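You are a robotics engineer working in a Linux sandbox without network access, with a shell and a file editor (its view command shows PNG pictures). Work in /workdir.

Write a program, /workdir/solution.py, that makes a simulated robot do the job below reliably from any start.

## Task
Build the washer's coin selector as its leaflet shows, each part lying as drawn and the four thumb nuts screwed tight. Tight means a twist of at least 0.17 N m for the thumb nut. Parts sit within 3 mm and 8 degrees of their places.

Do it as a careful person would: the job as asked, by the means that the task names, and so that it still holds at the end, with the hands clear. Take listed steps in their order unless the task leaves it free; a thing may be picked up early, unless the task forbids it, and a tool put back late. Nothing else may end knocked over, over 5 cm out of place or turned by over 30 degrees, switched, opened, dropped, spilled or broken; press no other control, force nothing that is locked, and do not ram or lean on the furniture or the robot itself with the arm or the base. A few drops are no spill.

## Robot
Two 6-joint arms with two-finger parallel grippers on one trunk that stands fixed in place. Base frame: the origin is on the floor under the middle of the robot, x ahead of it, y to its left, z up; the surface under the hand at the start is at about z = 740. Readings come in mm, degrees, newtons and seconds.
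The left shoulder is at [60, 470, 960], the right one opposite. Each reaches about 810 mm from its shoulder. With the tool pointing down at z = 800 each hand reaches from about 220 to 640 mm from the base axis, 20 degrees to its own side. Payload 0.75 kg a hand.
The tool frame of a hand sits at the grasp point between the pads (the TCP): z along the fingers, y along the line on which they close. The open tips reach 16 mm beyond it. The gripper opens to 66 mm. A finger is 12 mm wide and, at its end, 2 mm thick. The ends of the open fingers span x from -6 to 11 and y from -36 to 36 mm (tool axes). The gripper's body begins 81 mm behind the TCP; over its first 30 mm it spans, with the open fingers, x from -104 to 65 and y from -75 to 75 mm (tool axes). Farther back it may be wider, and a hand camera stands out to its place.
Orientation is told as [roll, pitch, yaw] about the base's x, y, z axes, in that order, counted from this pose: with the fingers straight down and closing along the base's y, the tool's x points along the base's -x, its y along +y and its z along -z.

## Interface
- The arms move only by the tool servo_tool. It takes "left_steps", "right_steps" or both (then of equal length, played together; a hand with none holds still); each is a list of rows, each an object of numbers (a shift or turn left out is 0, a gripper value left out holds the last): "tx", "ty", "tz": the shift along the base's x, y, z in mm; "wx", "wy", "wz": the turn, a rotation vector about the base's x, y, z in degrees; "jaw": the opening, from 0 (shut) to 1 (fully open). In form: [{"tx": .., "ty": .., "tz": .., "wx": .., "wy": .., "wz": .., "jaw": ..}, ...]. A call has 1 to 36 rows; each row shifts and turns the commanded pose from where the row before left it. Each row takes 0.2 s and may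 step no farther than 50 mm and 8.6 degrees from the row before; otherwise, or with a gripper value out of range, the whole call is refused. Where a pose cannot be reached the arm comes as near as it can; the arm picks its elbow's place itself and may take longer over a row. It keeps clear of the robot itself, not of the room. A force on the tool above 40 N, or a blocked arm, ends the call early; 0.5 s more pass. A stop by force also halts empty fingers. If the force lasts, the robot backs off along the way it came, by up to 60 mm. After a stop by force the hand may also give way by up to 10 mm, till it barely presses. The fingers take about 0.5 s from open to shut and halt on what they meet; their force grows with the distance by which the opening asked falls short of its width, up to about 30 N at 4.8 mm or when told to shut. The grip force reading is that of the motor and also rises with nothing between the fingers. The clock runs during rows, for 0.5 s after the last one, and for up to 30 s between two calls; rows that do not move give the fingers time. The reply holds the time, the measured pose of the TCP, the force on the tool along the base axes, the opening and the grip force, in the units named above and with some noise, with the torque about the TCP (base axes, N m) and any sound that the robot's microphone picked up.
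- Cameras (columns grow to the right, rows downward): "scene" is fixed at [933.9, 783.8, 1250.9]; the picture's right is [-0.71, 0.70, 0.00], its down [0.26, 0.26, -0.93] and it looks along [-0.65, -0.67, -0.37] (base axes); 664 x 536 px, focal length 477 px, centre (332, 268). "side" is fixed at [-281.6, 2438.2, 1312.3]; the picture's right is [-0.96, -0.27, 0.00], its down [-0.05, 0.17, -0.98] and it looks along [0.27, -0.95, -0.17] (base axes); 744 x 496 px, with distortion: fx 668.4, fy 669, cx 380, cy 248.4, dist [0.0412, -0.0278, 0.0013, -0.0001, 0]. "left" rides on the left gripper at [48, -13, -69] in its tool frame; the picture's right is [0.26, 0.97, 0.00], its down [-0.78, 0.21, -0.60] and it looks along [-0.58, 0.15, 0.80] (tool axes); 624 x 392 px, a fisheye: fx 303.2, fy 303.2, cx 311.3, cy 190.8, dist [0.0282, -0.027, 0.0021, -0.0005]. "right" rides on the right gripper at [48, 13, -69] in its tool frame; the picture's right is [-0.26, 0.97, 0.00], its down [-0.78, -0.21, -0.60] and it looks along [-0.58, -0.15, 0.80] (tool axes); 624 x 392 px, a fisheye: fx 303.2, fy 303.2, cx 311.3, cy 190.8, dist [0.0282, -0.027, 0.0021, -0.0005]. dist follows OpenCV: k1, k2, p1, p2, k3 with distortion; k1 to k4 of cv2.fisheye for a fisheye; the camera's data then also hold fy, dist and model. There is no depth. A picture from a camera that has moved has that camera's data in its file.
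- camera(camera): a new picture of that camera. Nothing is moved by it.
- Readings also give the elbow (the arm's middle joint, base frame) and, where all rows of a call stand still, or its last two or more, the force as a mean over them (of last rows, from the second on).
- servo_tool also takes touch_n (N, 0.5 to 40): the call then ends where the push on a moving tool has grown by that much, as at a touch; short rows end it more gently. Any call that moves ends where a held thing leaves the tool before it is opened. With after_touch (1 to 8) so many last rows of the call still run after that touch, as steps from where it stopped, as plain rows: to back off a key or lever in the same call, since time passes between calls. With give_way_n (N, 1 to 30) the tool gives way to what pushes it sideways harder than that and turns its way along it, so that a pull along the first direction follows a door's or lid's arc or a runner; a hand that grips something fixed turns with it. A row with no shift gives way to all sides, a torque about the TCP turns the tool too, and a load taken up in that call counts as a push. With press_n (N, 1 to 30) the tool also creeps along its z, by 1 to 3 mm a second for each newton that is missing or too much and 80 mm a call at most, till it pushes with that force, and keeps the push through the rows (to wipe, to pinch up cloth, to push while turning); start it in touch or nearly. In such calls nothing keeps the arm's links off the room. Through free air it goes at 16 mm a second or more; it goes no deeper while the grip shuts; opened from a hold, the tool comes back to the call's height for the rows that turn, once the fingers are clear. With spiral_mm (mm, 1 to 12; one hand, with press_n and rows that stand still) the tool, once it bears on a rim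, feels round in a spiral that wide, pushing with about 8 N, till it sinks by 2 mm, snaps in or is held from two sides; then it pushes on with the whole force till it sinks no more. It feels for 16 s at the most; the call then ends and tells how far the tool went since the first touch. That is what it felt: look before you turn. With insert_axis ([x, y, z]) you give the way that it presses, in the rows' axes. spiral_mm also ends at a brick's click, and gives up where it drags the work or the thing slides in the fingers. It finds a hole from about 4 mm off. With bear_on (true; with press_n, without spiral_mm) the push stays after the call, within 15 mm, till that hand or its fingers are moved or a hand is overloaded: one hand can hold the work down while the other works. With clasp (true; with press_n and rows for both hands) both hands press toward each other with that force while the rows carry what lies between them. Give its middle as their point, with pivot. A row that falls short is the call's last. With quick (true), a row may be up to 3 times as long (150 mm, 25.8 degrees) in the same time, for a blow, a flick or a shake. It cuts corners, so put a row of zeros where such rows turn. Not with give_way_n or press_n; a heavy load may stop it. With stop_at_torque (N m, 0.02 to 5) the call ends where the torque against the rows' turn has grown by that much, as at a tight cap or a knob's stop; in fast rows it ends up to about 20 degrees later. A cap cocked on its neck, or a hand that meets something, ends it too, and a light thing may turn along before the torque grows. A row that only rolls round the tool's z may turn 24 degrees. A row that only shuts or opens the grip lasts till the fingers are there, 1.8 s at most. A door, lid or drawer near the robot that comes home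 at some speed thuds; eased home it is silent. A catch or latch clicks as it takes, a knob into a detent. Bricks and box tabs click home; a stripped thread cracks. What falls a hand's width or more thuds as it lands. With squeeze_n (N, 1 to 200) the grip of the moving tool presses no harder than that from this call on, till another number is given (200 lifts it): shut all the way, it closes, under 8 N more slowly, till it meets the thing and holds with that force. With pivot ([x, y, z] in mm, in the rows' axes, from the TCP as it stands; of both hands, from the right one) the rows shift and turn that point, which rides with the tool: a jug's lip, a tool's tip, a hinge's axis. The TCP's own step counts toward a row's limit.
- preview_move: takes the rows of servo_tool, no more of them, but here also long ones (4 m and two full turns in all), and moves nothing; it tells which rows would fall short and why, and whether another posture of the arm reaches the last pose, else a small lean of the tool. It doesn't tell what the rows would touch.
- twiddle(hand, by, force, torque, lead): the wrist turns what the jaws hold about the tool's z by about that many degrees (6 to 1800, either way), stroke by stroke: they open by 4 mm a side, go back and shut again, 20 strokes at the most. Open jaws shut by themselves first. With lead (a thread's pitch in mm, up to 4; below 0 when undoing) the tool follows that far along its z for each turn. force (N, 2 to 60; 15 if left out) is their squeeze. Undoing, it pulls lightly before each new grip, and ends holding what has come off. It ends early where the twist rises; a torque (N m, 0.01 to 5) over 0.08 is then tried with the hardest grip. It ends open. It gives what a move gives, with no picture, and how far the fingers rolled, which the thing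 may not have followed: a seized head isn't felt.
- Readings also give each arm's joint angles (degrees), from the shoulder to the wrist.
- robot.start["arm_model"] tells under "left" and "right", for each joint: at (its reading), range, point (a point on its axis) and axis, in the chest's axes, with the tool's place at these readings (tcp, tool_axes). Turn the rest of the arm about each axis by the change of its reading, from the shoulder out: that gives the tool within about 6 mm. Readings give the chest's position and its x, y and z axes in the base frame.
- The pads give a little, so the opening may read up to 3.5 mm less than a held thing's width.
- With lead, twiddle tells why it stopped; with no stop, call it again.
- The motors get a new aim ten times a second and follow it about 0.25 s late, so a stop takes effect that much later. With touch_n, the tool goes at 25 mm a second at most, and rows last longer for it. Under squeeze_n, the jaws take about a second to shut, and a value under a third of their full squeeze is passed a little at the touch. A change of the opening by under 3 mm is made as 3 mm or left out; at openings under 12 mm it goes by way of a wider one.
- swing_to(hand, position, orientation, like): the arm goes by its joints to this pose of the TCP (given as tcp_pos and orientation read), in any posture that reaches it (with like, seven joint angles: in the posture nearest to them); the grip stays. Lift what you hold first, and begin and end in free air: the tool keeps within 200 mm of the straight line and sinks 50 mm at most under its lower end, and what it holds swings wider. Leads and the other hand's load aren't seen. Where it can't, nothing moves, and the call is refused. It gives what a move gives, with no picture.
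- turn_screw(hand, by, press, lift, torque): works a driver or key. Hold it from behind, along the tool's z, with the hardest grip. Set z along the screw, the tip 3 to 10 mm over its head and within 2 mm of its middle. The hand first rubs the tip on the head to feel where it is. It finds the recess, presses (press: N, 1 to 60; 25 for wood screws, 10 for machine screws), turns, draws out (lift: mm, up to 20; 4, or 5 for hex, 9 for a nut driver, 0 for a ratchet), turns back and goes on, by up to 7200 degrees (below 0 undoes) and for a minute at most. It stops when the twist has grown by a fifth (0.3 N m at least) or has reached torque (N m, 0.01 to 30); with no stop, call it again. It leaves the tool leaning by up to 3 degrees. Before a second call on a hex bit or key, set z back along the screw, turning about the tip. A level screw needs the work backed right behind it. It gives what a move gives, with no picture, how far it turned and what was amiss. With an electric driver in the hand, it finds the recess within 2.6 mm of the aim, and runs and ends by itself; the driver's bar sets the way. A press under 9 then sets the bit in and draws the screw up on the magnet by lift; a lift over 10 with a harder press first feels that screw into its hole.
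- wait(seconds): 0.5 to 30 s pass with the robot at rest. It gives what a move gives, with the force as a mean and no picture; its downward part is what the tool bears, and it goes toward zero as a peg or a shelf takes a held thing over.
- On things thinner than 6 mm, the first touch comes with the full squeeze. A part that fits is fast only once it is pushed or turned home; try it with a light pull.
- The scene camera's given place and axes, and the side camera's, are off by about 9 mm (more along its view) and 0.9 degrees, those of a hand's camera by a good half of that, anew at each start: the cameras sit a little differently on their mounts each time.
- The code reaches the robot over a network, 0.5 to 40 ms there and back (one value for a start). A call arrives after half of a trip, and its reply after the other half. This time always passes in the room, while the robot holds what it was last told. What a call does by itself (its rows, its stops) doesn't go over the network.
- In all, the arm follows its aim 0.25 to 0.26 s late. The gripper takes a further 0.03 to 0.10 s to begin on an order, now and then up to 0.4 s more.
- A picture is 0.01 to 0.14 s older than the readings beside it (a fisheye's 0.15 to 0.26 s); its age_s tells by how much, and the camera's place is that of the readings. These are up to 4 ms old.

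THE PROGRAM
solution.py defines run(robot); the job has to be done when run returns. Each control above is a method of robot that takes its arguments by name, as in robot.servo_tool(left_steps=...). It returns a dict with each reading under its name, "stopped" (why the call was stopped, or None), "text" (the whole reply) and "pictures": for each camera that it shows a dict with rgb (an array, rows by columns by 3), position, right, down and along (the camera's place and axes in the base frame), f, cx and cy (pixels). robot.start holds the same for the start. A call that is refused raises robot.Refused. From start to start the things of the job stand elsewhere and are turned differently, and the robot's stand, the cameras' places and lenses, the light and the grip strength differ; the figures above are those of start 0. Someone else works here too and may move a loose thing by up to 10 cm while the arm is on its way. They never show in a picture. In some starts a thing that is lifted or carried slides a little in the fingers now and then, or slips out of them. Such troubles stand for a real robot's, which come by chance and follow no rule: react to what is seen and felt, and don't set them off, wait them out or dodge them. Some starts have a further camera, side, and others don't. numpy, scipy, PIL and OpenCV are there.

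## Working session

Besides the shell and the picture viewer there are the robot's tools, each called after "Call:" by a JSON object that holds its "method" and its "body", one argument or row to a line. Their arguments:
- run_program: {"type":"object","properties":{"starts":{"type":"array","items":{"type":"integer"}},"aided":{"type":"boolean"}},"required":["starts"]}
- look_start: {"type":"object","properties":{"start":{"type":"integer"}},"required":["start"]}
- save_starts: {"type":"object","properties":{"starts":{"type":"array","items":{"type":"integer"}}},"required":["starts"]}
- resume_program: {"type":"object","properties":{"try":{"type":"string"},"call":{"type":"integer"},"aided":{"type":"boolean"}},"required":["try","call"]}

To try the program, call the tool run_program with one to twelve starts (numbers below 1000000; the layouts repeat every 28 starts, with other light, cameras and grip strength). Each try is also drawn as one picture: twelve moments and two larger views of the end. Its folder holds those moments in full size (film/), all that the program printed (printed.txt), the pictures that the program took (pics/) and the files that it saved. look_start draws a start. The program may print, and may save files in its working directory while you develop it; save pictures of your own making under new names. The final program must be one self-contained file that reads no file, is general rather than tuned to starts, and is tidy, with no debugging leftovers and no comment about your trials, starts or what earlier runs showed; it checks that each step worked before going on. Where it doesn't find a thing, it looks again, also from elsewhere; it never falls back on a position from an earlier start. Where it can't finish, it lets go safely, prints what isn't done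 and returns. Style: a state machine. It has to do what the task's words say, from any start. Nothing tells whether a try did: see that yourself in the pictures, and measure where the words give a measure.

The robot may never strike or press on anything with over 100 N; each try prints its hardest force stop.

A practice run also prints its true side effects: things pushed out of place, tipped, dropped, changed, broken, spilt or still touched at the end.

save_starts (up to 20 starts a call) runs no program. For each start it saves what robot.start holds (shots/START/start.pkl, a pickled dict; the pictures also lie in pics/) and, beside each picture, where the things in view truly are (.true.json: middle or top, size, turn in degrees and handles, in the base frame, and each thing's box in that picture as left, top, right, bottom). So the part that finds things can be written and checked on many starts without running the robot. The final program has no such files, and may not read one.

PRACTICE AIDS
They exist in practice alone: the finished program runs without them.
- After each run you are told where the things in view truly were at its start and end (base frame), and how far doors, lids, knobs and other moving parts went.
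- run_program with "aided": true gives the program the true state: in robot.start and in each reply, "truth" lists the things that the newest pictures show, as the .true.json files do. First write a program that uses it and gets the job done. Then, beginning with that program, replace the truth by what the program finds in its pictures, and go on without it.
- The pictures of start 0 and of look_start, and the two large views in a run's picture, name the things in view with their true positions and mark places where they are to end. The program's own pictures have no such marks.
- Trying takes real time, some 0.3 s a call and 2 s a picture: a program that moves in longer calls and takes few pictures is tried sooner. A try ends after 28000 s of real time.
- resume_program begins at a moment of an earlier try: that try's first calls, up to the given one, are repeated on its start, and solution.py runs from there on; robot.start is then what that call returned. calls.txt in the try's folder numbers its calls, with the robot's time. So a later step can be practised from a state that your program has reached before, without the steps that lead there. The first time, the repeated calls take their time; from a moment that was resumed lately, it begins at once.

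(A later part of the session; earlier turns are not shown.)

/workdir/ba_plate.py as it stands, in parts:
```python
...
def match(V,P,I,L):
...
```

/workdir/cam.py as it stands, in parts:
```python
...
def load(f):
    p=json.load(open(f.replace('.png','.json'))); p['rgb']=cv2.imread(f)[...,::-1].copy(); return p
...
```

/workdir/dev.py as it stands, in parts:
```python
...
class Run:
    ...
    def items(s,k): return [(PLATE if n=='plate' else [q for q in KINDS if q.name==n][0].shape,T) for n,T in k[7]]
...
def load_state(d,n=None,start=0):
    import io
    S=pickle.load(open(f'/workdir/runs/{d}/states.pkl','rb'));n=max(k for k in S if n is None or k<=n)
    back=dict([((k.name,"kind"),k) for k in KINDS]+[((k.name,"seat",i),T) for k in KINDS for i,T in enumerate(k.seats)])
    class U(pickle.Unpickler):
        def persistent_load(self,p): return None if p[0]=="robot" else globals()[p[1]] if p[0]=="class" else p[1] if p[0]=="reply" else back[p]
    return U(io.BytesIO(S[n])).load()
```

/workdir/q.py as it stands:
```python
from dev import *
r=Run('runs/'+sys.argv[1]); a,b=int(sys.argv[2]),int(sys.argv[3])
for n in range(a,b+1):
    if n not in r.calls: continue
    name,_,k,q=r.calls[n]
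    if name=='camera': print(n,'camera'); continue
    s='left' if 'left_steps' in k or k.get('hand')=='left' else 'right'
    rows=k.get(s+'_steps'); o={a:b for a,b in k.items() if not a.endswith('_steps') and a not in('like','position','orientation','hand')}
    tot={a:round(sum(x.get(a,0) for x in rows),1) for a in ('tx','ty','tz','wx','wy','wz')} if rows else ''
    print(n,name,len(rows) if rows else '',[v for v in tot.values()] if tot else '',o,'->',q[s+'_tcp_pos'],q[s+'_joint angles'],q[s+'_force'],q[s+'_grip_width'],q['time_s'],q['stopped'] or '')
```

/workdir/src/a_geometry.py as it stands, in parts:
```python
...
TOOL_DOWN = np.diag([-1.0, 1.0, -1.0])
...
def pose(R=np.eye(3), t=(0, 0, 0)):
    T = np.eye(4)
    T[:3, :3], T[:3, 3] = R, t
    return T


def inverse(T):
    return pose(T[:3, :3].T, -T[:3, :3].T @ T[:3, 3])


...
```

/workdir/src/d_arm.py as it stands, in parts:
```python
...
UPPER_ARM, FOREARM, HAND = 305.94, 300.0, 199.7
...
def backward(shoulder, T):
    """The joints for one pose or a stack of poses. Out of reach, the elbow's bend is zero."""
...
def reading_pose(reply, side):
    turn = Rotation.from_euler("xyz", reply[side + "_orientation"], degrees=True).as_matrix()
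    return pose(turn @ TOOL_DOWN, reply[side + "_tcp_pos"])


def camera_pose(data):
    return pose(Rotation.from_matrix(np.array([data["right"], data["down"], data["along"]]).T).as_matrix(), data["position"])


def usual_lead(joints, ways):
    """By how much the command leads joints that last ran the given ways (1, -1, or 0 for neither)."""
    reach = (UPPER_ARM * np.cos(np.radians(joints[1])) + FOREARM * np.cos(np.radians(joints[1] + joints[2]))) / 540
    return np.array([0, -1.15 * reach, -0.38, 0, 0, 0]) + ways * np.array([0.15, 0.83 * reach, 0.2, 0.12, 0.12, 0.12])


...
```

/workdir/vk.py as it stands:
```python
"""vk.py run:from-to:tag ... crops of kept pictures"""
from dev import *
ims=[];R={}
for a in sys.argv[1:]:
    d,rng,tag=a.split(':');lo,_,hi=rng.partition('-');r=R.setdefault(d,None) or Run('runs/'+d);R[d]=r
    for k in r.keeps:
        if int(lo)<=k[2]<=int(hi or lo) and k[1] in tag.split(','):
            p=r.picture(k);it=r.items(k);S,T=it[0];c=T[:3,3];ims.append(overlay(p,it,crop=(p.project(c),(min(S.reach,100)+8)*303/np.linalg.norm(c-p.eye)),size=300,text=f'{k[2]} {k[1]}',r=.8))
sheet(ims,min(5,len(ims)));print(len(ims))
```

View /workdir/pics/m1.png

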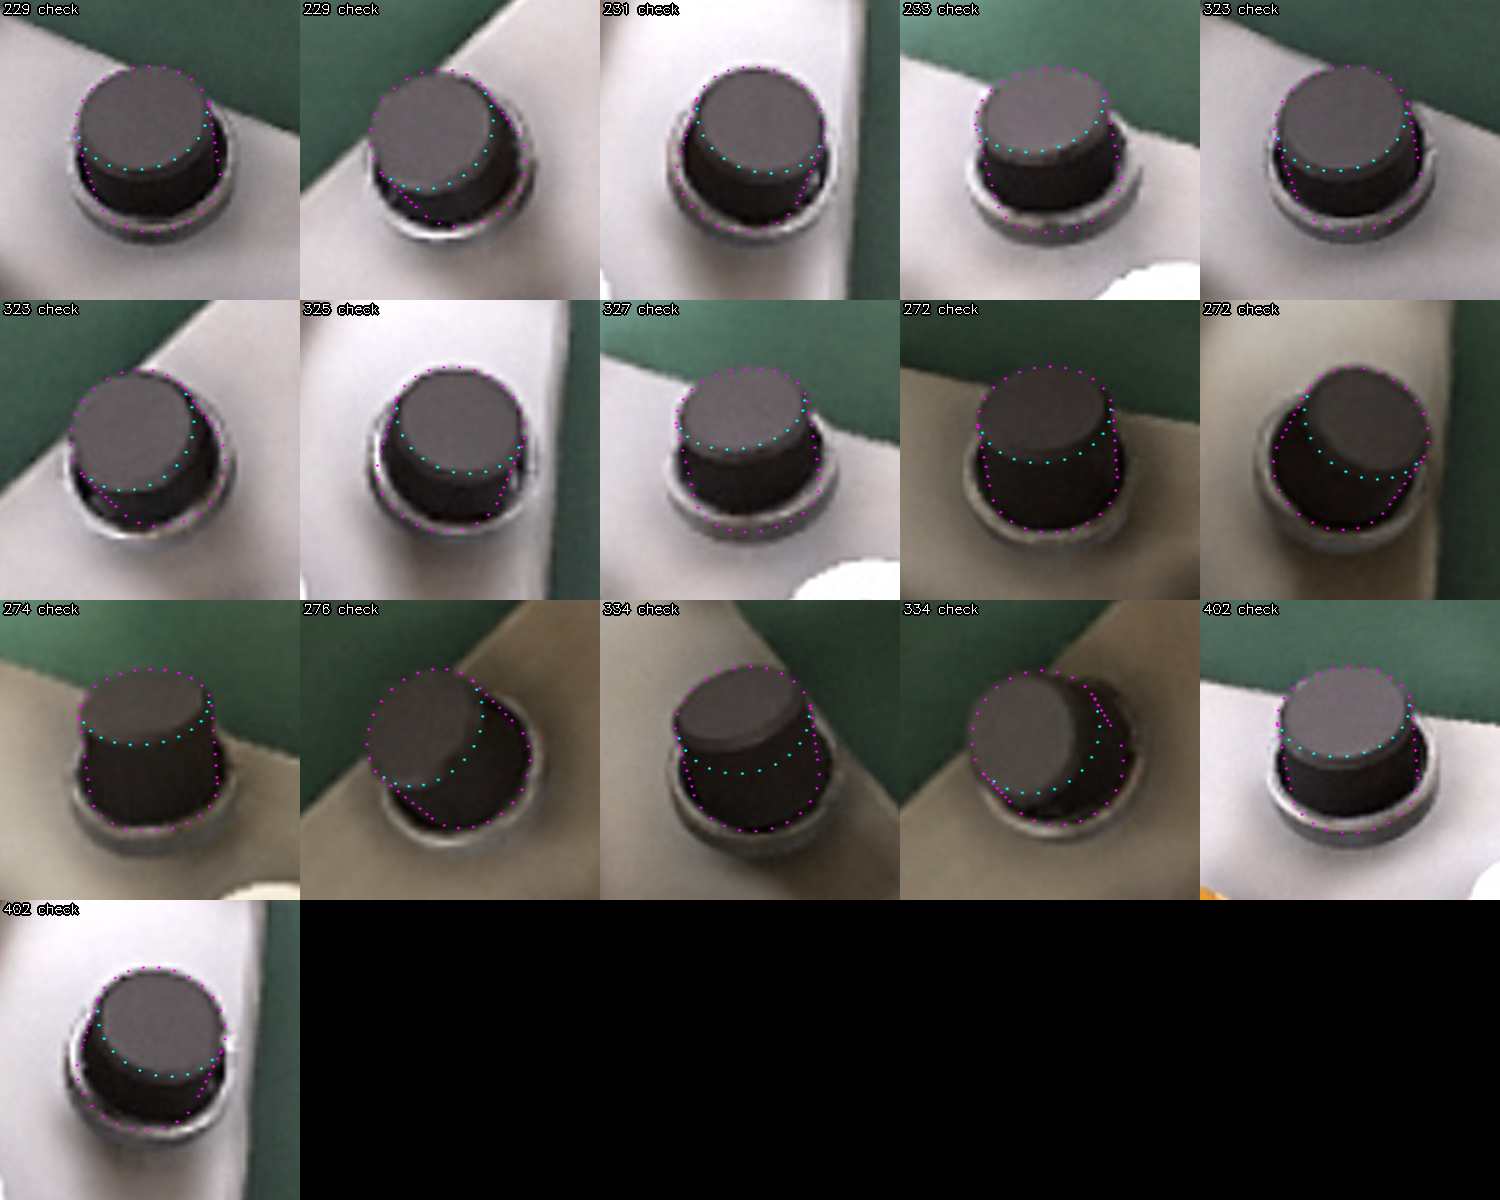

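```bash
cd /workdir && python3 vk.py 030_start12:236-262:near,load 030_start14:243-266:near,load 030_start14:300-324:near,load ; sed -n '/^\[2[3-6][0-9]\]/p' runs/030_start12/notes.txt | grep -E "load|peck|near|grip" | cut -c1-200;  sed -n '/^\[\(2[4-7]\|3[0-2]\)[0-9]\]/p' runs/030_start14/notes.txt | grep -E "load|peck|near|grip|home|slid" | cut -c1-200
```

```text
27
[235]   near 0.66 0.52 [-2.91 -0.6   2.16 -0.68 -0.23 -1.48]
[238]   near 0.64 0.46 [-0.87  0.78 -3.33  0.04 -0.03  0.54]
[241]   near 0.63 0.53 [ 0.33 -0.06  2.83 -0.06 -0.12 -0.03]
[242]   grip 14.40 of 16 32.60 [ 0.15 -0.05  0.04 -0.37  0.63 -0.24]
[244]   load 0.77 0.52 [ 0.57 -2.15  0.75 -0.2  -0.43 -0.88] [ 2.3  -0.43 13.44]
[246]   load 0.81 0.47 [ 0.14  0.15  0.11  0.06 -0.01 -0.15] [ 2.36 -0.44 13.29]
[249]   load 0.66 0.53 [-0.28  1.24 -0.06  0.08  0.06  0.18] [ 2.38 -0.37 13.62]
[252]   load 0.76 0.56 [ 0.   -0.98 -0.    0.11  0.04 -0.43] [ 2.41 -0.39 13.01]
[255]   load 0.80 0.54 [ 0.34 -0.22  0.65  0.05  0.01 -0.13] [ 2.35 -0.42 13.31]
[258]   load 0.73 0.44 [ 1.2  -1.2   0.92  0.16 -0.03 -0.49] [ 2.46 -0.47 12.95]
[261]   load 0.83 0.62 [ 0.25 -0.26  0.19  0.17  0.03 -0.35] [ 2.47 -0.4  13.09]
[263]   load 0.83 0.62 [-0.45  1.07 -0.18  0.12  0.14  0.04] [ 2.42 -0.29 13.48]
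[263]   peck 0 [-0.2   2.12  2.74] catch 4.00
[265]   load 0.83 0.53 [-0.1   0.57  0.1   0.06  0.09  0.02] [ 2.36 -0.35 13.46]
[265]   peck 0 [0.74 3.03 2.63] catch 4.00
[269]   load 0.75 0.56 [-0.67 -1.58 -0.31  0.24  0.28 -0.64] [ 2.54 -0.15 12.8 ]
[244]   near 0.85 0.75 [ 0.08 -1.17 -0.09  0.13  1.12 -1.39]
[247]   near 0.73 0.64 [ 0.38 -0.74 -5.1   0.47  0.23  0.34]
[248]   grip 14.40 of 16 32.80 [-0.05  0.25 -0.02  0.    0.29 -0.72]
[250]   load 0.91 0.73 [-0.06  1.53  0.01 -0.11 -0.57 -0.7 ] [ 3.01 -0.57 14.68]
[252]   load 0.81 0.54 [ 0.14 -0.15 -0.04  0.14  0.09 -0.26] [ 3.15 -0.49 14.42]
[255]   load 0.73 0.63 [ 0.18 -0.42 -0.04  0.08  0.05 -0.2 ] [ 3.09 -0.52 14.48]
[258]   load 0.80 0.60 [ 0.14 -0.11 -0.04  0.17  0.04 -0.31] [ 3.18 -0.54 14.38]
[261]   load 0.86 0.65 [ 0.12 -0.2  -0.03  0.12  0.04 -0.22] [ 3.13 -0.54 14.46]
[264]   load 0.86 0.66 [-0.07 -0.34  0.02  0.13  0.03 -0.22] [ 3.14 -0.54 14.46]
[266]   load 0.67 0.45 [-0.52  0.76  0.14  0.35  0.15 -0.36] [ 3.36 -0.42 14.32]
[266]   peck 0 [0.52 0.4  1.  ] catch 4.00
[266] == put_home magnet right
[267]   home [ 0.29 -0.07 -0.08  1.09  0.75  0.79]
[276] ! not home
[301]   near 0.85 0.80 [ 1.23  1.36  0.5  -0.19 -0.07 -0.61]
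[304]   near 0.80 0.73 [ 0.03  0.04 -0.6  -0.56  0.27 -0.4 ]
[305]   grip 14.60 of 16 33.20 [-0.63  0.51  0.1  -1.09 -0.95 -4.04]
[307] ! slid? 0.21 0.90 [-1.47  7.83  0.47 -3.44 -0.6   0.76]
[307]   load 0.90 0.59 [0. 0. 0. 0. 0. 0.] [ 0.43 -0.6  18.53]
[309]   load 0.82 0.61 [-0.44 -0.26  0.18  0.09 -0.04 -0.19] [ 0.52 -0.64 18.34]
[312]   load 0.89 0.63 [-0.34 -0.14  0.14  0.16 -0.06 -0.27] [ 0.59 -0.67 18.26]
[315]   load 0.89 0.70 [-0.53 -0.39  0.22  0.06 -0.   -0.19] [ 0.49 -0.61 18.34]
[318]   load 0.95 0.69 [-0.26 -0.35  0.11  0.17  0.05 -0.41] [ 0.6  -0.55 18.12]
[321]   load 0.94 0.66 [-0.3  -0.45  0.13  0.16  0.05 -0.4 ] [ 0.59 -0.55 18.13]
[324]   load 0.94 0.69 [-0.15 -0.63  0.06  0.1   0.02 -0.37] [ 0.53 -0.58 18.16]
[326]   load 0.92 0.66 [-0.05 -0.19  0.02  0.17  0.02 -0.44] [ 0.59 -0.58 18.09]
[326]   peck 0 [-1.42 -0.73  1.83] catch 4.00
[328]   load 0.87 0.48 [ 0.3   1.69 -0.14  0.26 -0.06 -0.59] [ 0.69 -0.66 17.94]
[328]   peck 0 [0.28 0.23 1.79] catch 4.00
[328] == put_home magnet right
[329]   home [0.   0.23 0.15 0.81 0.66 1.75]
```

View /workdir/pics/m1.png

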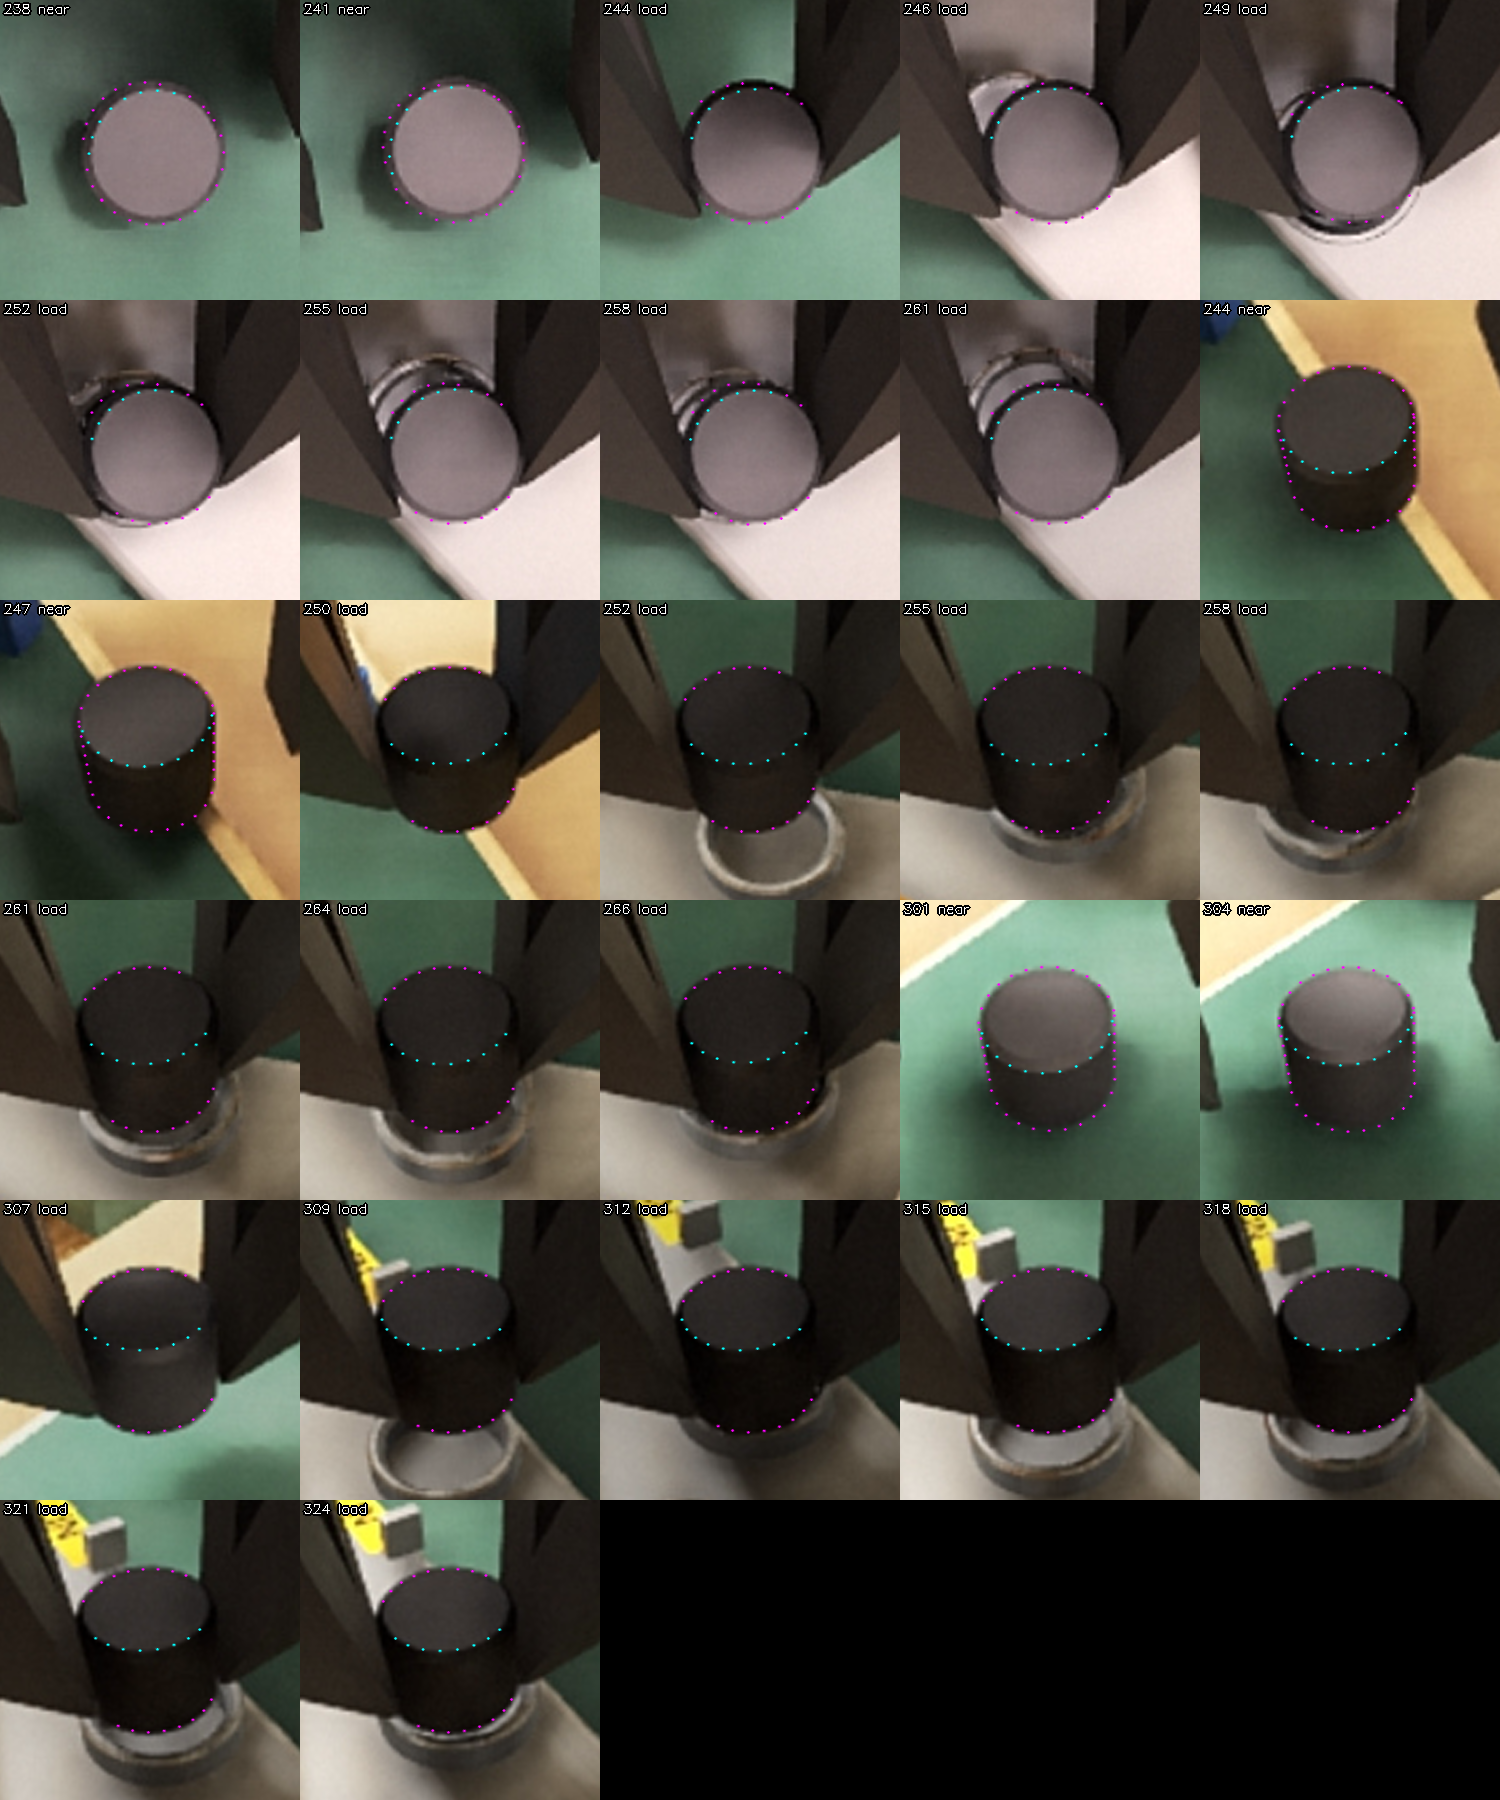

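```bash
cd /workdir && sed -n '/^\[\(24[4-9]\|2[5-9][0-9]\)\]/p' runs/030_start12/notes.txt | grep -E "down|peck|sight" | cut -c1-200; python3 q.py 030_start12 246 268 | cut -c1-220
```

```text
[246]   sight 0.76 307 [-0.19  0.04  0.04 -0.36 -0.14  0.14]
[249]   down [-0.48  0.53  0.02 -1.49 -1.94 -3.78] trim [ 0.04 -0.15 -0.1   0.05 -0.39 -0.07]
[249]   sight 0.80 272 [-0.08 -0.   -0.01  0.09  0.15  0.14]
[252]   down [-0.08  0.05  0.11 -0.96  0.18 -1.28] trim [ 0.   -0.17 -0.18  0.03 -0.35 -0.02]
[252]   sight 0.80 280 [-0.09  0.02  0.    0.11  0.16  0.19]
[255]   down [-0.01 -0.19 -0.1  -0.07  0.83  0.09] trim [-0.07 -0.2  -0.15  0.25 -0.24 -0.24]
[255]   sight 0.80 286 [-0.13 -0.02  0.02 -0.08 -0.06  0.38]
[258]   down [-0.2   0.03  0.15 -0.87  0.23 -0.25] trim [-0.12 -0.21 -0.11  0.36 -0.37 -0.27]
[258]   sight 0.79 287 [-0.1   0.02  0.03  0.23  0.31  0.26]
[261]   down [ 0.21 -0.16  0.    0.64  1.29  1.21] trim [-0.14 -0.27  0.1   0.34 -0.35 -0.28]
[261]   sight 0.81 296 [-0.07 -0.03 -0.03 -0.07  0.15  0.14]
[263]   sight 0.80 276 [-0.06 -0.02  0.    0.06  0.27  0.31]
[263]   peck 0 [-0.2   2.12  2.74] catch 4.00
[265]   sight 0.80 273 [-0.07 -0.03 -0.02 -0.04 -0.04  0.19]
[265]   peck 0 [0.74 3.03 2.63] catch 4.00
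[269]   down [-0.08  0.48 -0.18 -0.   -1.14 -1.73] trim [-0.07 -0.4   0.24  0.23 -0.59 -0.36]
[269]   sight 0.81 277 [-0.11 -0.    0.01 -0.04  0.03  0.18]
[272]   down [-0.07 -0.11  0.23  0.16 -0.19  0.76] trim [-0.04 -0.36  0.25  0.2  -0.67 -0.16]
[272]   sight 0.78 300 [-0.07 -0.05 -0.01 -0.21 -0.1   0.39]
[275]   down [-0.05 -0.13 -0.13 -0.51 -0.23 -0.96] trim [-0.1  -0.27 -0.06  0.33 -0.38 -0.29]
[275]   sight 0.80 278 [-0.16  0.04  0.04  0.03 -0.12  0.24]
[278]   down [ 0.11  0.19  0.13 -0.5  -0.23  0.81] trim [-0.05 -0.17 -0.16  0.05 -0.46 -0.04]
[278]   sight 0.79 292 [-0.13 -0.01 -0.02 -0.2  -0.27  0.05]
[280]   sight 0.79 278 [-0.1  -0.04  0.01 -0.06 -0.02  0.12]
[280] ! peck 0 [1.39 0.58 2.18] catch 4.00
[282]   sight 0.77 286 [-0.06 -0.01  0.04 -0.01  0.11  0.11]
[282] ! peck 0 [2.06 1.36 2.33] catch 4.00
[286]   down [-0.12  0.03 -0.13  0.54 -0.12 -0.31] trim [-0.05 -0.28  0.06  0.23 -0.61 -0.25]
[286]   sight 0.78 291 [-0.06  0.02  0.    0.2   0.12  0.16]
[289]   down [-0.01 -0.19  0.21 -0.95  0.84 -0.12] trim [-0.12 -0.24 -0.06  0.22 -0.47 -0.13]
[289]   sight 0.79 288 [-0.1   0.03  0.03 -0.01 -0.12 -0.23]
[292]   down [ 0.33 -0.13 -0.17  1.65  0.49  1.08] trim [-0.07 -0.31  0.11  0.11 -0.37 -0.12]
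[292]   sight 0.78 301 [-0.04 -0.03  0.03  0.03  0.26  0.3 ]
[295]   down [-0.2   0.34 -0.14 -1.05 -0.41 -0.7 ] trim [-0.1  -0.31  0.13  0.24 -0.59 -0.38]
[295]   sight 0.81 276 [-0.08 -0.02  0.01 -0.07 -0.05  0.26]
[297]   sight 0.81 275 [-0.05  0.01  0.01  0.07  0.12  0.08]
[297] ! peck None [-0.76  2.51  2.68] catch 4.00
[299]   sight 0.80 275 [-0.04 -0.05  0.03 -0.07 -0.18  0.14]
[299] ! peck None [0.01 2.98 2.58] catch 4.00
246 camera
247 swing_to   {} -> [533.8, 27.0, 788.6] [43.6, 62.5, 0.0, 45.3, 14.7, 40.3, 149.6] [-15.3, -13.0, 0.6] 14.4 366.8 
248 swing_to   {} -> [533.4, 29.7, 776.9] [43.7, 64.1, 0.0, 44.6, 15.5, 39.3, 148.7] [-15.7, -14.8, 5.0] 14.4 367.6 
249 camera
250 swing_to   {} -> [532.9, 26.4, 778.6] [43.6, 64.3, 0.0, 43.2, 14.5, 42.0, 150.0] [-3.4, -4.0, -3.6] 14.4 369.0 
251 swing_to   {} -> [533.8, 32.1, 779.4] [43.8, 64.8, 0.0, 42.3, 15.1, 41.2, 149.4] [-16.6, -15.6, 4.2] 14.4 369.8 
252 camera
253 swing_to   {} -> [534.3, 27.5, 777.8] [43.5, 63.3, 0.0, 46.2, 16.5, 37.9, 147.7] [19.7, 18.6, -8.3] 14.4 371.3 
254 swing_to   {} -> [535.0, 32.8, 780.1] [43.8, 63.4, 0.0, 46.1, 16.9, 36.6, 147.5] [-14.2, -13.1, 4.6] 14.4 372.0 
255 camera
256 swing_to   {} -> [533.8, 26.3, 776.9] [43.5, 63.4, 0.0, 45.9, 15.8, 38.6, 148.0] [13.4, 12.9, -8.7] 14.4 373.4 
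257 swing_to   {} -> [533.8, 31.9, 780.1] [43.9, 63.6, 0.0, 45.4, 15.5, 37.9, 148.0] [-14.9, -13.0, 4.4] 14.4 374.2 
258 camera
259 swing_to   {} -> [534.8, 27.6, 777.3] [43.7, 62.9, 0.0, 47.4, 15.4, 36.3, 148.1] [19.8, 17.9, -8.1] 14.4 375.6 
260 swing_to   {} -> [536.6, 32.2, 780.3] [43.9, 63.1, 0.0, 46.7, 15.7, 35.6, 147.7] [-8.6, -7.8, 3.8] 14.4 376.4 
261 camera
262 swing_to   {} -> [534.4, 34.4, 776.4] [44.0, 64.2, 0.0, 45.2, 16.3, 36.8, 147.9] [-15.5, -14.3, 6.3] 14.4 377.8 
263 camera
264 servo_tool 12 [0.1, -0.0, 0.0, -0.0, -0.0, -0.0] {} -> [535.5, 35.1, 776.2] [43.9, 64.6, 0.0, 44.4, 16.5, 37.2, 147.9] [-7.4, -7.0, 4.7] 14.4 381.3 
265 camera
266 servo_tool 3 [0.5, 4.1, 26.4, 0.8, -0.7, 0.1] {} -> [533.7, 34.7, 780.0] [44.0, 64.0, 0.0, 44.5, 15.7, 38.1, 148.8] [19.9, 17.0, -7.7] 14.4 383.0 
267 swing_to   {} -> [535.7, 26.2, 778.0] [43.4, 63.4, 0.0, 45.8, 15.6, 38.4, 148.8] [19.7, 17.7, -8.7] 14.4 383.8 
268 swing_to   {} -> [534.9, 31.2, 778.5] [43.7, 63.9, 0.0, 45.0, 16.0, 38.2, 148.4] [-15.1, -14.5, 4.8] 14.4 384.6 
```

```bash
cd /workdir && cat > t24.py <<'E'
"""y offset of the load by kind and arm"""
import glob,re,numpy as np,collections,sys
for d in sorted(glob.glob('runs/030_*')+glob.glob('runs/028_*')):
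    D=collections.OrderedDict()
    for l in open(d+'/notes.txt'):
        m=re.match(r'\[\d+\] == (\w+) (.*) (left|right)',l)
        if m: key=(m[3],m[2]);st=m[1]
        if '  load' in l and st=='insert':
            v=[float(x) for x in re.findall(r'-?\d+\.?\d*',l)]; D.setdefault(key,[]).append(v[-2])
    for s in ('left','right'): print(d[5:],s[0],' '.join(f"{k[1].replace(' ','')[:4]}{np.median(v):+.2f}" for k,v in D.items() if k[0]==s))
E
python3 t24.py
```

```text
028_start10 l spac-0.30
028_start10 r roll-0.03 shor+0.00 long+0.18 anvi+0.19 magn-0.67 wedg-0.06 swit-1.49 leve-0.50 crad-0.10 spac-0.12
028_start16 l long-0.07 magn-0.09 wedg+0.03 leve+0.04 crad-0.01 spac-0.05 cove-0.29 nut-0.37
028_start16 r roll+0.10 shor+0.05 anvi-0.58 swit-1.60 spac+0.10
028_start19 l spac+0.10 nut-0.48
028_start19 r roll+0.01 shor+0.08 long+0.03 anvi+0.17 magn+0.05 wedg+0.06 swit-1.39 leve-0.06 crad+0.09 spac+0.21 cove-0.34 nut+0.34
028_start27 l crad+0.31 spac-0.10 cove+0.34 nut-0.51
028_start27 r roll-0.03 shor+0.05 long-0.21 anvi-0.39 magn-0.14 wedg+0.03 swit-0.19 leve-0.07 spac+0.10 nut+0.27
028_start5 l long+0.42 magn-0.17 wedg+0.07 leve+0.01 crad+0.06 spac-0.03 cove+0.37 nut-0.41
028_start5 r roll-0.30 shor-0.10 anvi+0.20 magn-0.29 swit+1.55 spac-0.23
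028_start6 l leve+0.22 crad+0.21 spac-0.06 cove+0.01 nut-0.53
028_start6 r roll-0.19 shor+0.13 long-0.36 anvi+0.04 magn-0.59 wedg-0.46 swit+1.69 spac+0.38 nut+0.33
030_start1 l wedg+0.12 spac-0.18 cove-0.18 nut-0.43
030_start1 r roll+0.02 shor+0.06 long+0.01 anvi+0.25 magn-0.19 swit+1.46 leve-0.19 crad-0.09 spac+0.21 nut+0.48
030_start12 l long-0.04 magn-0.05
030_start12 r roll-0.17 shor+0.12 anvi-0.77 magn-0.38
030_start14 l 
030_start14 r roll+0.10 shor+0.03 long+0.06 anvi+0.31 magn-0.55 wedg-0.05 swit-1.48
030_start17 l wedg+0.05 leve-0.16 crad+0.31 spac-0.06
030_start17 r roll-0.03 shor+0.03 long+0.04 anvi+0.45 magn-0.63 swit+1.48 spac-0.08
030_start2 l long+0.01 magn+0.00
030_start2 r roll+0.11 shor+0.03 anvi-0.11
030_start21 l leve+0.06 spac-0.27 cove+0.47 nut-0.73
030_start21 r roll-0.01 shor-0.06 long-0.13 anvi+0.48 magn-0.62 wedg-0.02 swit-1.49 crad+0.06 spac-0.02 nut+0.42
030_start24 l 
030_start24 r roll+0.12 shor-0.05 long-0.08 anvi-0.01
030_start4 l long+0.34 magn+0.18 wedg-0.14 swit-1.58 leve-0.11 crad+0.13 spac+0.15 cove-0.61 nut-0.41
030_start4 r roll+0.21 shor+0.06 anvi+0.00
```

```bash
cd /workdir && python3 vk.py 030_start4:1134-1212:seen,near,load,check ; sed -n '/^\[11[3-9][0-9]\]/p' runs/030_start4/notes.txt | grep -E "load|peck|near|grip|seen|plan|slid|down" | cut -c1-200; grep "found nut" runs/030_start4/notes.txt
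```

```text
23
[1134]   plan nut left cost 9.02 relay leans 13.57 17.41 width 25 [630.03 236.07 747.69]
[1137]   seen 0.74 [-9.73  8.04  3.51 -0.47  2.71 -1.34]
[1137]   plan nut left cost 9.45 relay leans 8.20 18.91 width 25 [629.56 238.78 746.35]
[1139]   seen 0.57 [  2.28 -12.21   0.38   0.57  -0.75  -2.62]
[1139]   plan nut left cost 9.00 relay leans 9.62 9.29 width 25 [630.13 238.02 743.73]
[1141]   seen 0.59 [-3.56 -2.08  0.92  0.19 -0.22 -0.82]
[1145]   down [ 0.12  0.11 -0.19  0.35  3.35 -1.39] trim [-0.29 -0.04 -0.16  0.05  0.05 -0.49]
[1145]   near 0.52 0.43 [-0.69 -0.55 -4.16 -0.12 -0.43  0.41]
[1148]   down [ 0.13 -0.19  0.1   0.37 -0.42  0.31] trim [-0.22 -0.02 -0.15 -0.12  0.11 -0.3 ]
[1148]   near 0.45 0.34 [ 0.14  0.35  0.31 -0.79 -0.37  0.4 ]
[1149]   grip 24.40 of 25 33.10 [-0.04 -0.14 -0.24  0.01 -2.08 -0.24]
[1151] ! slid? 0.47 0.66 [ 1.5  14.55  0.61  4.78 -0.37 -4.47]
[1151]   load 0.66 0.48 [0. 0. 0. 0. 0. 0.] [ 5.4  -0.37 11.89]
[1151] == set_down nut left
[1156]   down [ 0.11 -0.26 -0.19  0.45 -0.13 -0.75] trim [ 0.07 -0.12  0.12 -0.27  0.04 -0.01]
[1159]   plan nut left cost 2.31 seat leans 20.00 19.71 width 25 [342.82 -12.93 757.5 ]
[1161]   seen 0.59 [-0.17  0.28  0.    0.81  0.28 -0.83]
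[1165]   down [-0.04 -0.03  0.02  1.35  0.38 -0.03] trim [-0.14 -0.05  0.08  0.05 -0.02 -0.15]
[1165]   near 0.57 0.43 [-0.32 -0.02 -2.73  0.27  0.15  0.39]
[1168]   down [ 0.07 -0.06 -0.34  0.37 -0.81  0.73] trim [-0.13 -0.11  0.32 -0.03 -0.25 -0.24]
[1168]   near 0.55 0.47 [ 0.01 -0.29 -3.35 -0.07  0.24 -0.68]
[1169]   grip 23.80 of 25 33.00 [-0.1   0.11  0.11 -1.84 -0.46 -0.9 ]
[1171]   load 0.62 0.56 [ 0.06 -1.55 -0.36  0.58  0.06 -0.32] [ 1.71  0.06 15.51]
[1173]   load 0.50 0.30 [-0.02  3.75  0.11  0.19 -0.16  0.58] [ 1.9  -0.1  16.09]
[1176]   down [ 0.41  0.13  0.06  0.83  2.27 -2.08] trim [-0.12 -0.25  0.23 -0.2  -0.31 -0.  ]
[1176]   load 0.56 0.42 [-0.22  4.26  0.11  0.35 -0.44  0.11] [ 2.06 -0.38 15.62]
[1179]   down [ 0.11  0.13 -0.16 -1.25  0.77 -2.05] trim [-0.12 -0.13 -0.24 -0.16 -0.08 -0.13]
[1179]   load 0.53 0.43 [-0.26  3.12 -0.14  0.46 -0.39  0.05] [ 2.17 -0.33 15.56]
[1182]   down [-0.    0.01 -0.01 -0.46  0.37 -3.3 ] trim [-0.12 -0.13 -0.62 -0.13  0.3  -0.19]
[1182] ! slid? 0.49 0.56 [ 0.48 -0.08 -0.44  0.08 -0.21 -0.06]
[1182]   load 0.49 0.35 [ 0.12  3.17 -0.04  0.41 -0.31  0.12] [ 2.12 -0.25 15.63]
[1185]   down [-0.18  0.02 -0.15  1.44 -0.38  3.75] trim [-0.2  -0.23  0.   -0.01 -0.18 -0.33]
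[1185]   load 0.51 0.34 [ 0.21  3.29 -0.05  0.35 -0.33  0.22] [ 2.06 -0.27 15.72]
[1188]   down [ 0.08  0.14  0.01  0.01  1.74 -2.91] trim [-0.28 -0.21 -0.38  0.05  0.06 -0.45]
[1188]   load 0.50 0.36 [-0.08  2.92 -0.17  0.36 -0.34  0.2 ] [ 2.07 -0.28 15.71]
[1190]   load 0.53 0.34 [ 0.26  2.86  0.16  0.58 -0.42 -0.18] [ 2.29 -0.35 15.33]
[1190]   peck 0 [ 4.69  3.37 15.38] catch 17.00
[1192] ! slid? 0.49 0.56 [ 0.1   2.04 -0.4   0.23 -0.21 -0.11]
[1192]   load 0.49 0.33 [-0.22  3.3  -0.32  0.36 -0.27  0.16] [ 2.07 -0.21 15.67]
[1192]   peck 0 [ 4.16  3.19 14.63] catch 17.00
[71]   found nut 0.70 [354.   523.2  757.78] tilt 0.09
[71]   found nut 0.74 [377.68 357.58 757.94] tilt 0.29
[71]   found nut 0.72 [306.36 410.71 757.5 ] tilt 0.32
[71]   found nut 0.62 [630.03 236.07 747.69] tilt 17.02
[1208]   found nut 0.61 [557.25  17.33 756.46] tilt 3.37
```

View /workdir/pics/m1.png

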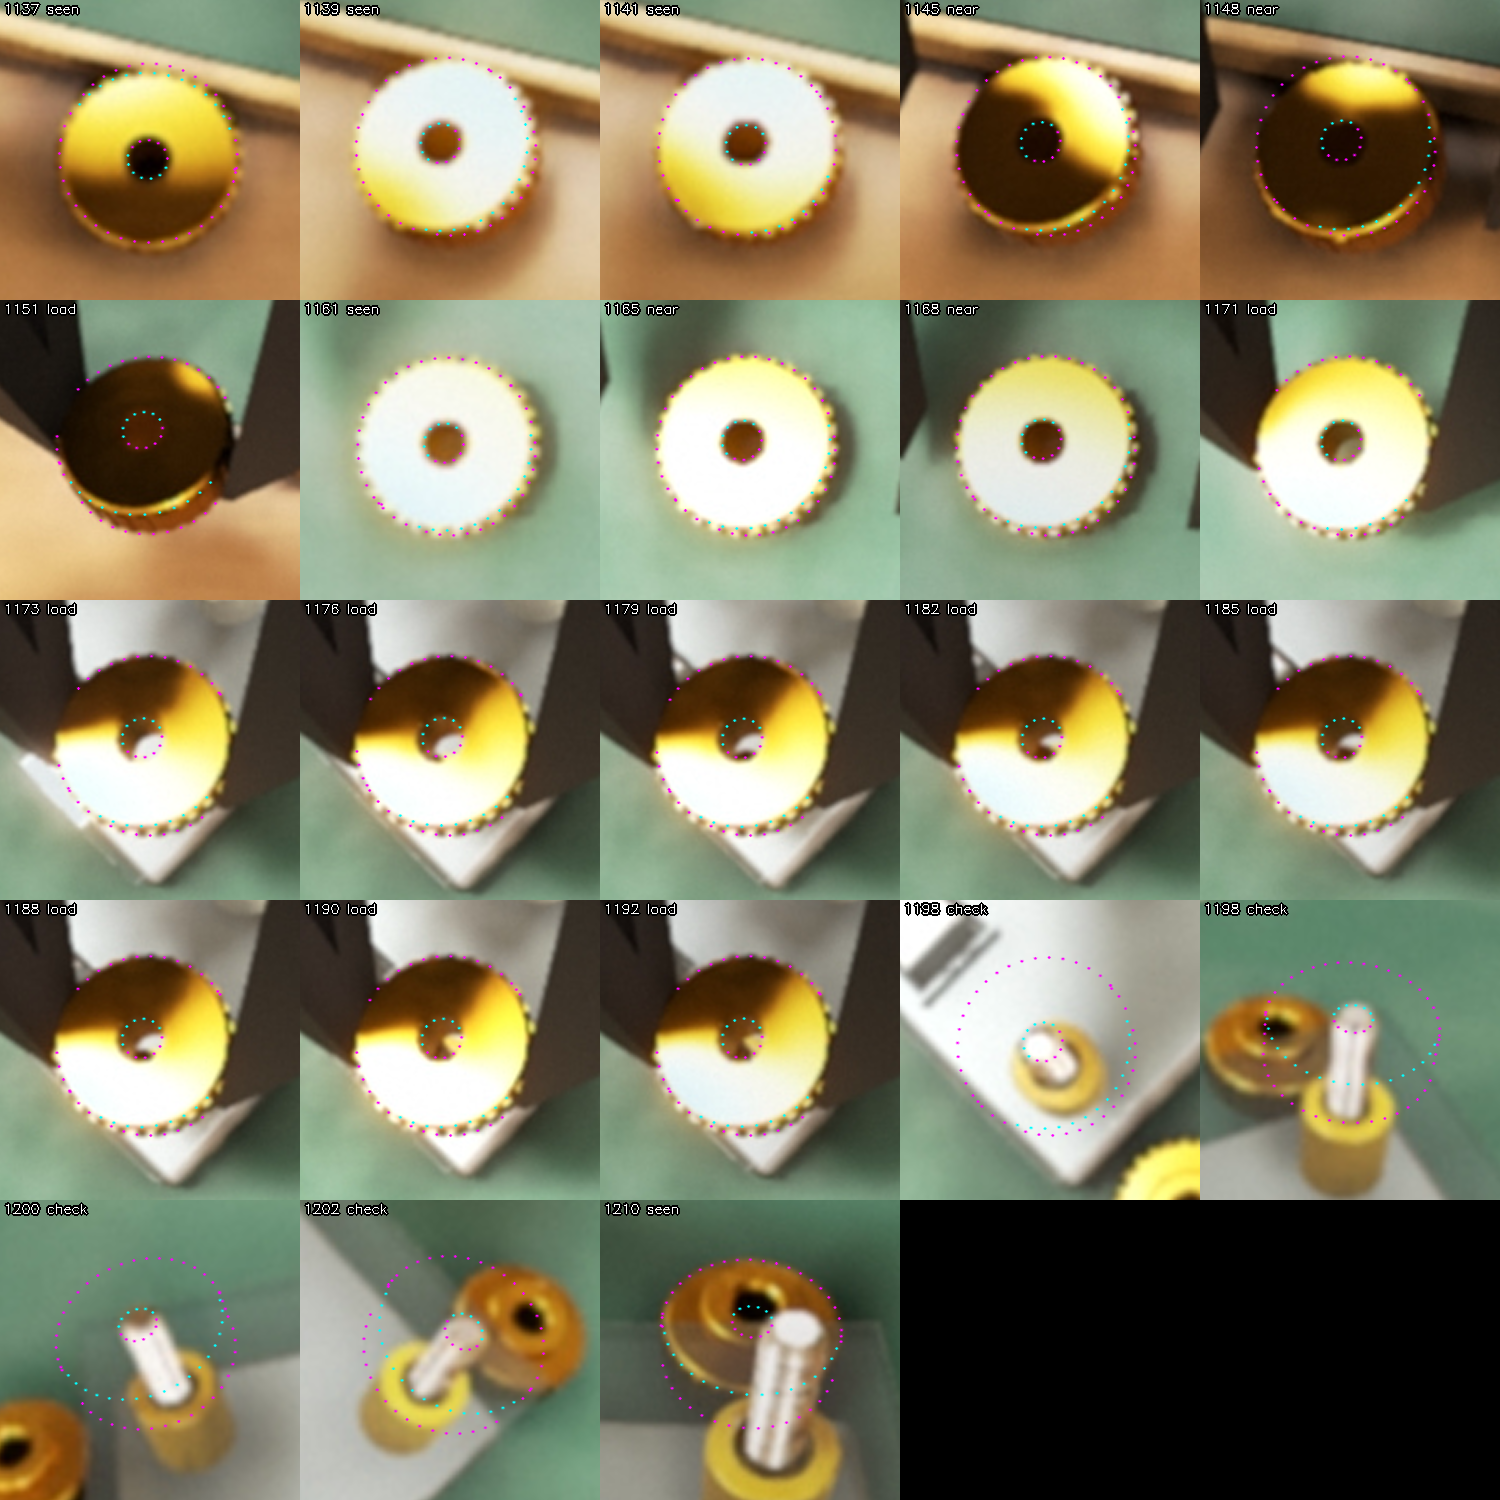

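```bash
cd /workdir && cat > t25.py <<'E'
"""come_down statistics -> downs.pkl"""
from dev import *
rows=[]
for d in sorted(glob.glob('runs/030_*')+glob.glob('runs/028_*')):
    r=Run(d); job,_=load_state(d[5:],100); A={a.side:a for a in job.arms}
    for n,c in r.calls.items():
        if c[0]=='camera' and n-3 in r.calls and r.calls[n-1][0]=='swing_to' and r.calls[n-2][0]=='swing_to':
            s=c[2]['camera'];arm=A[s]
            def aim(k): return backward(arm.shoulder,pose(Rotation.from_euler('xyz',k['orientation'],degrees=True).as_matrix()@TOOL_DOWN,k['position']))
            def rd(q): return backward(arm.shoulder,reading_pose(q,s))
            prev=r.calls[n-3]
            j0=backward(arm.shoulder,camera_pose(prev[3]['pic'])@inverse(arm.given_mount)) if prev[0]=='camera' else rd(prev[3])
            j=backward(arm.shoulder,camera_pose(c[3]['pic'])@inverse(arm.given_mount))
            rows.append(dict(run=d[5:],n=n,side=s,j0=j0,a1=aim(r.calls[n-2][2]),j1=rd(r.calls[n-2][3]),a2=aim(r.calls[n-1][2]),j2=rd(r.calls[n-1][3]),j=j,again=prev[0]=='camera',stop=bool(r.calls[n-1][3]['stopped'] or r.calls[n-2][3]['stopped']),w=r.calls[n-1][3][s+'_grip_width'],t=r.calls[n-1][3]['time_s']-r.calls[n-2][3]['time_s']))
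pickle.dump(rows,open('downs.pkl','wb'));print(len(rows))
E
python3 t25.py; cat > t26.py <<'E'
from dev import *
R=[r for r in pickle.load(open('downs.pkl','rb')) if not r['stop']]
G=lambda k:np.array([r[k] for r in R])
j,a1,a2,j1,j0=G('j'),G('a1'),G('a2'),G('j1'),G('j0');ways=np.sign(a2-a1)
reach=(UPPER_ARM*np.cos(np.radians(j[:,1]))+FOREARM*np.cos(np.radians(j[:,1]+j[:,2])))
lead=a2-j;res=lead-np.array([usual_lead(x,w) for x,w in zip(j,ways)])
key=np.array([hash((r['run'],r['side'])) for r in R])
for lo,hi in ((18,28),(28,35),(35,45),(45,60),(60,80),(80,140)):
    m=(j[:,2]>=lo)&(j[:,2]<hi)
    if m.sum()<3: continue
    pair=m[1:]&G('again')[1:]&(key[1:]==key[:-1])&(np.abs(j[1:]-j[:-1]).max(1)<3)&(ways[1:]==ways[:-1]).all(1)
    d=(lead[1:]-lead[:-1])[pair]/2**.5
    print(lo,hi,m.sum(),'ways',ways[m].mean(0),'\n   res',res[m].mean(0),'sd',res[m].std(0),'rep',d.std(0),pair.sum(),'\n   moved',np.median(((j-j1)*ways)[m],0),'p10',np.percentile(((j-j1)*ways)[m],10,0),'backlead',np.median(((j1-a1)*ways)[m],0),'lead',np.median((lead*ways)[m],0))
E
python3 t26.py
```

```text
1908
18 28 154 ways [ 1.    1.    0.88  0.9  -1.   -0.55] 
   res [-0.03 -0.08 -0.22  0.07  0.06  0.01] sd [0.11 0.44 0.76 0.19 0.49 0.19] rep [0.09 0.21 0.44 0.14 0.32 0.16] 66 
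   moved [0.27 0.69 1.04 0.33 1.08 0.35] p10 [ 0.14 -0.07 -0.18  0.01  0.5   0.01] backlead [ 0.15  1.91  0.73 -0.1  -0.03 -0.  ] lead [ 0.13 -0.42 -0.34  0.23  0.07  0.11]
28 35 408 ways [ 1.    1.    0.73  0.85 -1.    0.2 ] 
   res [-0.03 -0.13 -0.13  0.02  0.05  0.02] sd [0.14 0.3  0.62 0.19 0.45 0.26] rep [0.07 0.14 0.28 0.14 0.24 0.17] 215 
   moved [0.31 0.48 1.02 0.25 1.14 0.27] p10 [ 0.08 -0.04  0.14 -0.06  0.41 -0.08] backlead [ 0.13  2.29  0.54  0.06 -0.07  0.07] lead [ 0.11 -0.5  -0.1   0.14  0.12  0.13]
35 45 554 ways [ 1.    1.    0.86  0.83 -1.    0.74] 
   res [-0.01 -0.14  0.09 -0.01 -0.03 -0.01] sd [0.13 0.3  0.54 0.18 0.37 0.22] rep [0.06 0.15 0.26 0.13 0.25 0.16] 324 
   moved [0.27 0.44 0.85 0.26 1.11 0.25] p10 [ 0.08  0.01  0.1  -0.05  0.57 -0.02] backlead [ 0.13  2.33  0.57  0.09 -0.08  0.08] lead [ 0.14 -0.5  -0.01  0.12  0.18  0.12]
45 60 257 ways [ 1.    1.    0.92  0.69 -1.    0.74] 
   res [-0.01 -0.06  0.08 -0.    0.   -0.03] sd [0.15 0.38 0.4  0.2  0.28 0.24] rep [0.07 0.13 0.22 0.12 0.21 0.18] 117 
   moved [0.28 0.68 0.8  0.28 1.11 0.28] p10 [ 0.09  0.11  0.14  0.    0.53 -0.03] backlead [ 0.13  2.05  0.69  0.05 -0.07  0.08] lead [ 0.12 -0.43 -0.07  0.14  0.14  0.09]
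60 80 324 ways [ 1.    1.    0.94  0.71 -1.    0.79] 
   res [ 0.04  0.24  0.3   0.03 -0.06 -0.03] sd [0.2  0.64 0.5  0.17 0.31 0.22] rep [0.09 0.14 0.19 0.11 0.17 0.15] 151 
   moved [0.26 0.84 0.63 0.26 1.15 0.28] p10 [ 0.05  0.2  -0.22 -0.04  0.56 -0.02] backlead [ 0.12  1.44  0.69  0.07 -0.08  0.07] lead [ 0.15 -0.3   0.06  0.16  0.15  0.06]
80 140 180 ways [ 1.    1.    0.88  0.43 -1.    0.57] 
   res [-0.03 -0.03  0.2  -0.01  0.   -0.07] sd [0.12 0.13 0.23 0.22 0.22 0.28] rep [0.09 0.08 0.11 0.16 0.14 0.23] 54 
   moved [0.3  1.57 0.63 0.36 1.32 0.48] p10 [0.13 0.87 0.31 0.01 0.86 0.02] backlead [ 0.14  1.23  0.66  0.01 -0.07  0.03] lead [ 0.12 -0.26  0.05  0.14  0.11  0.06]
```

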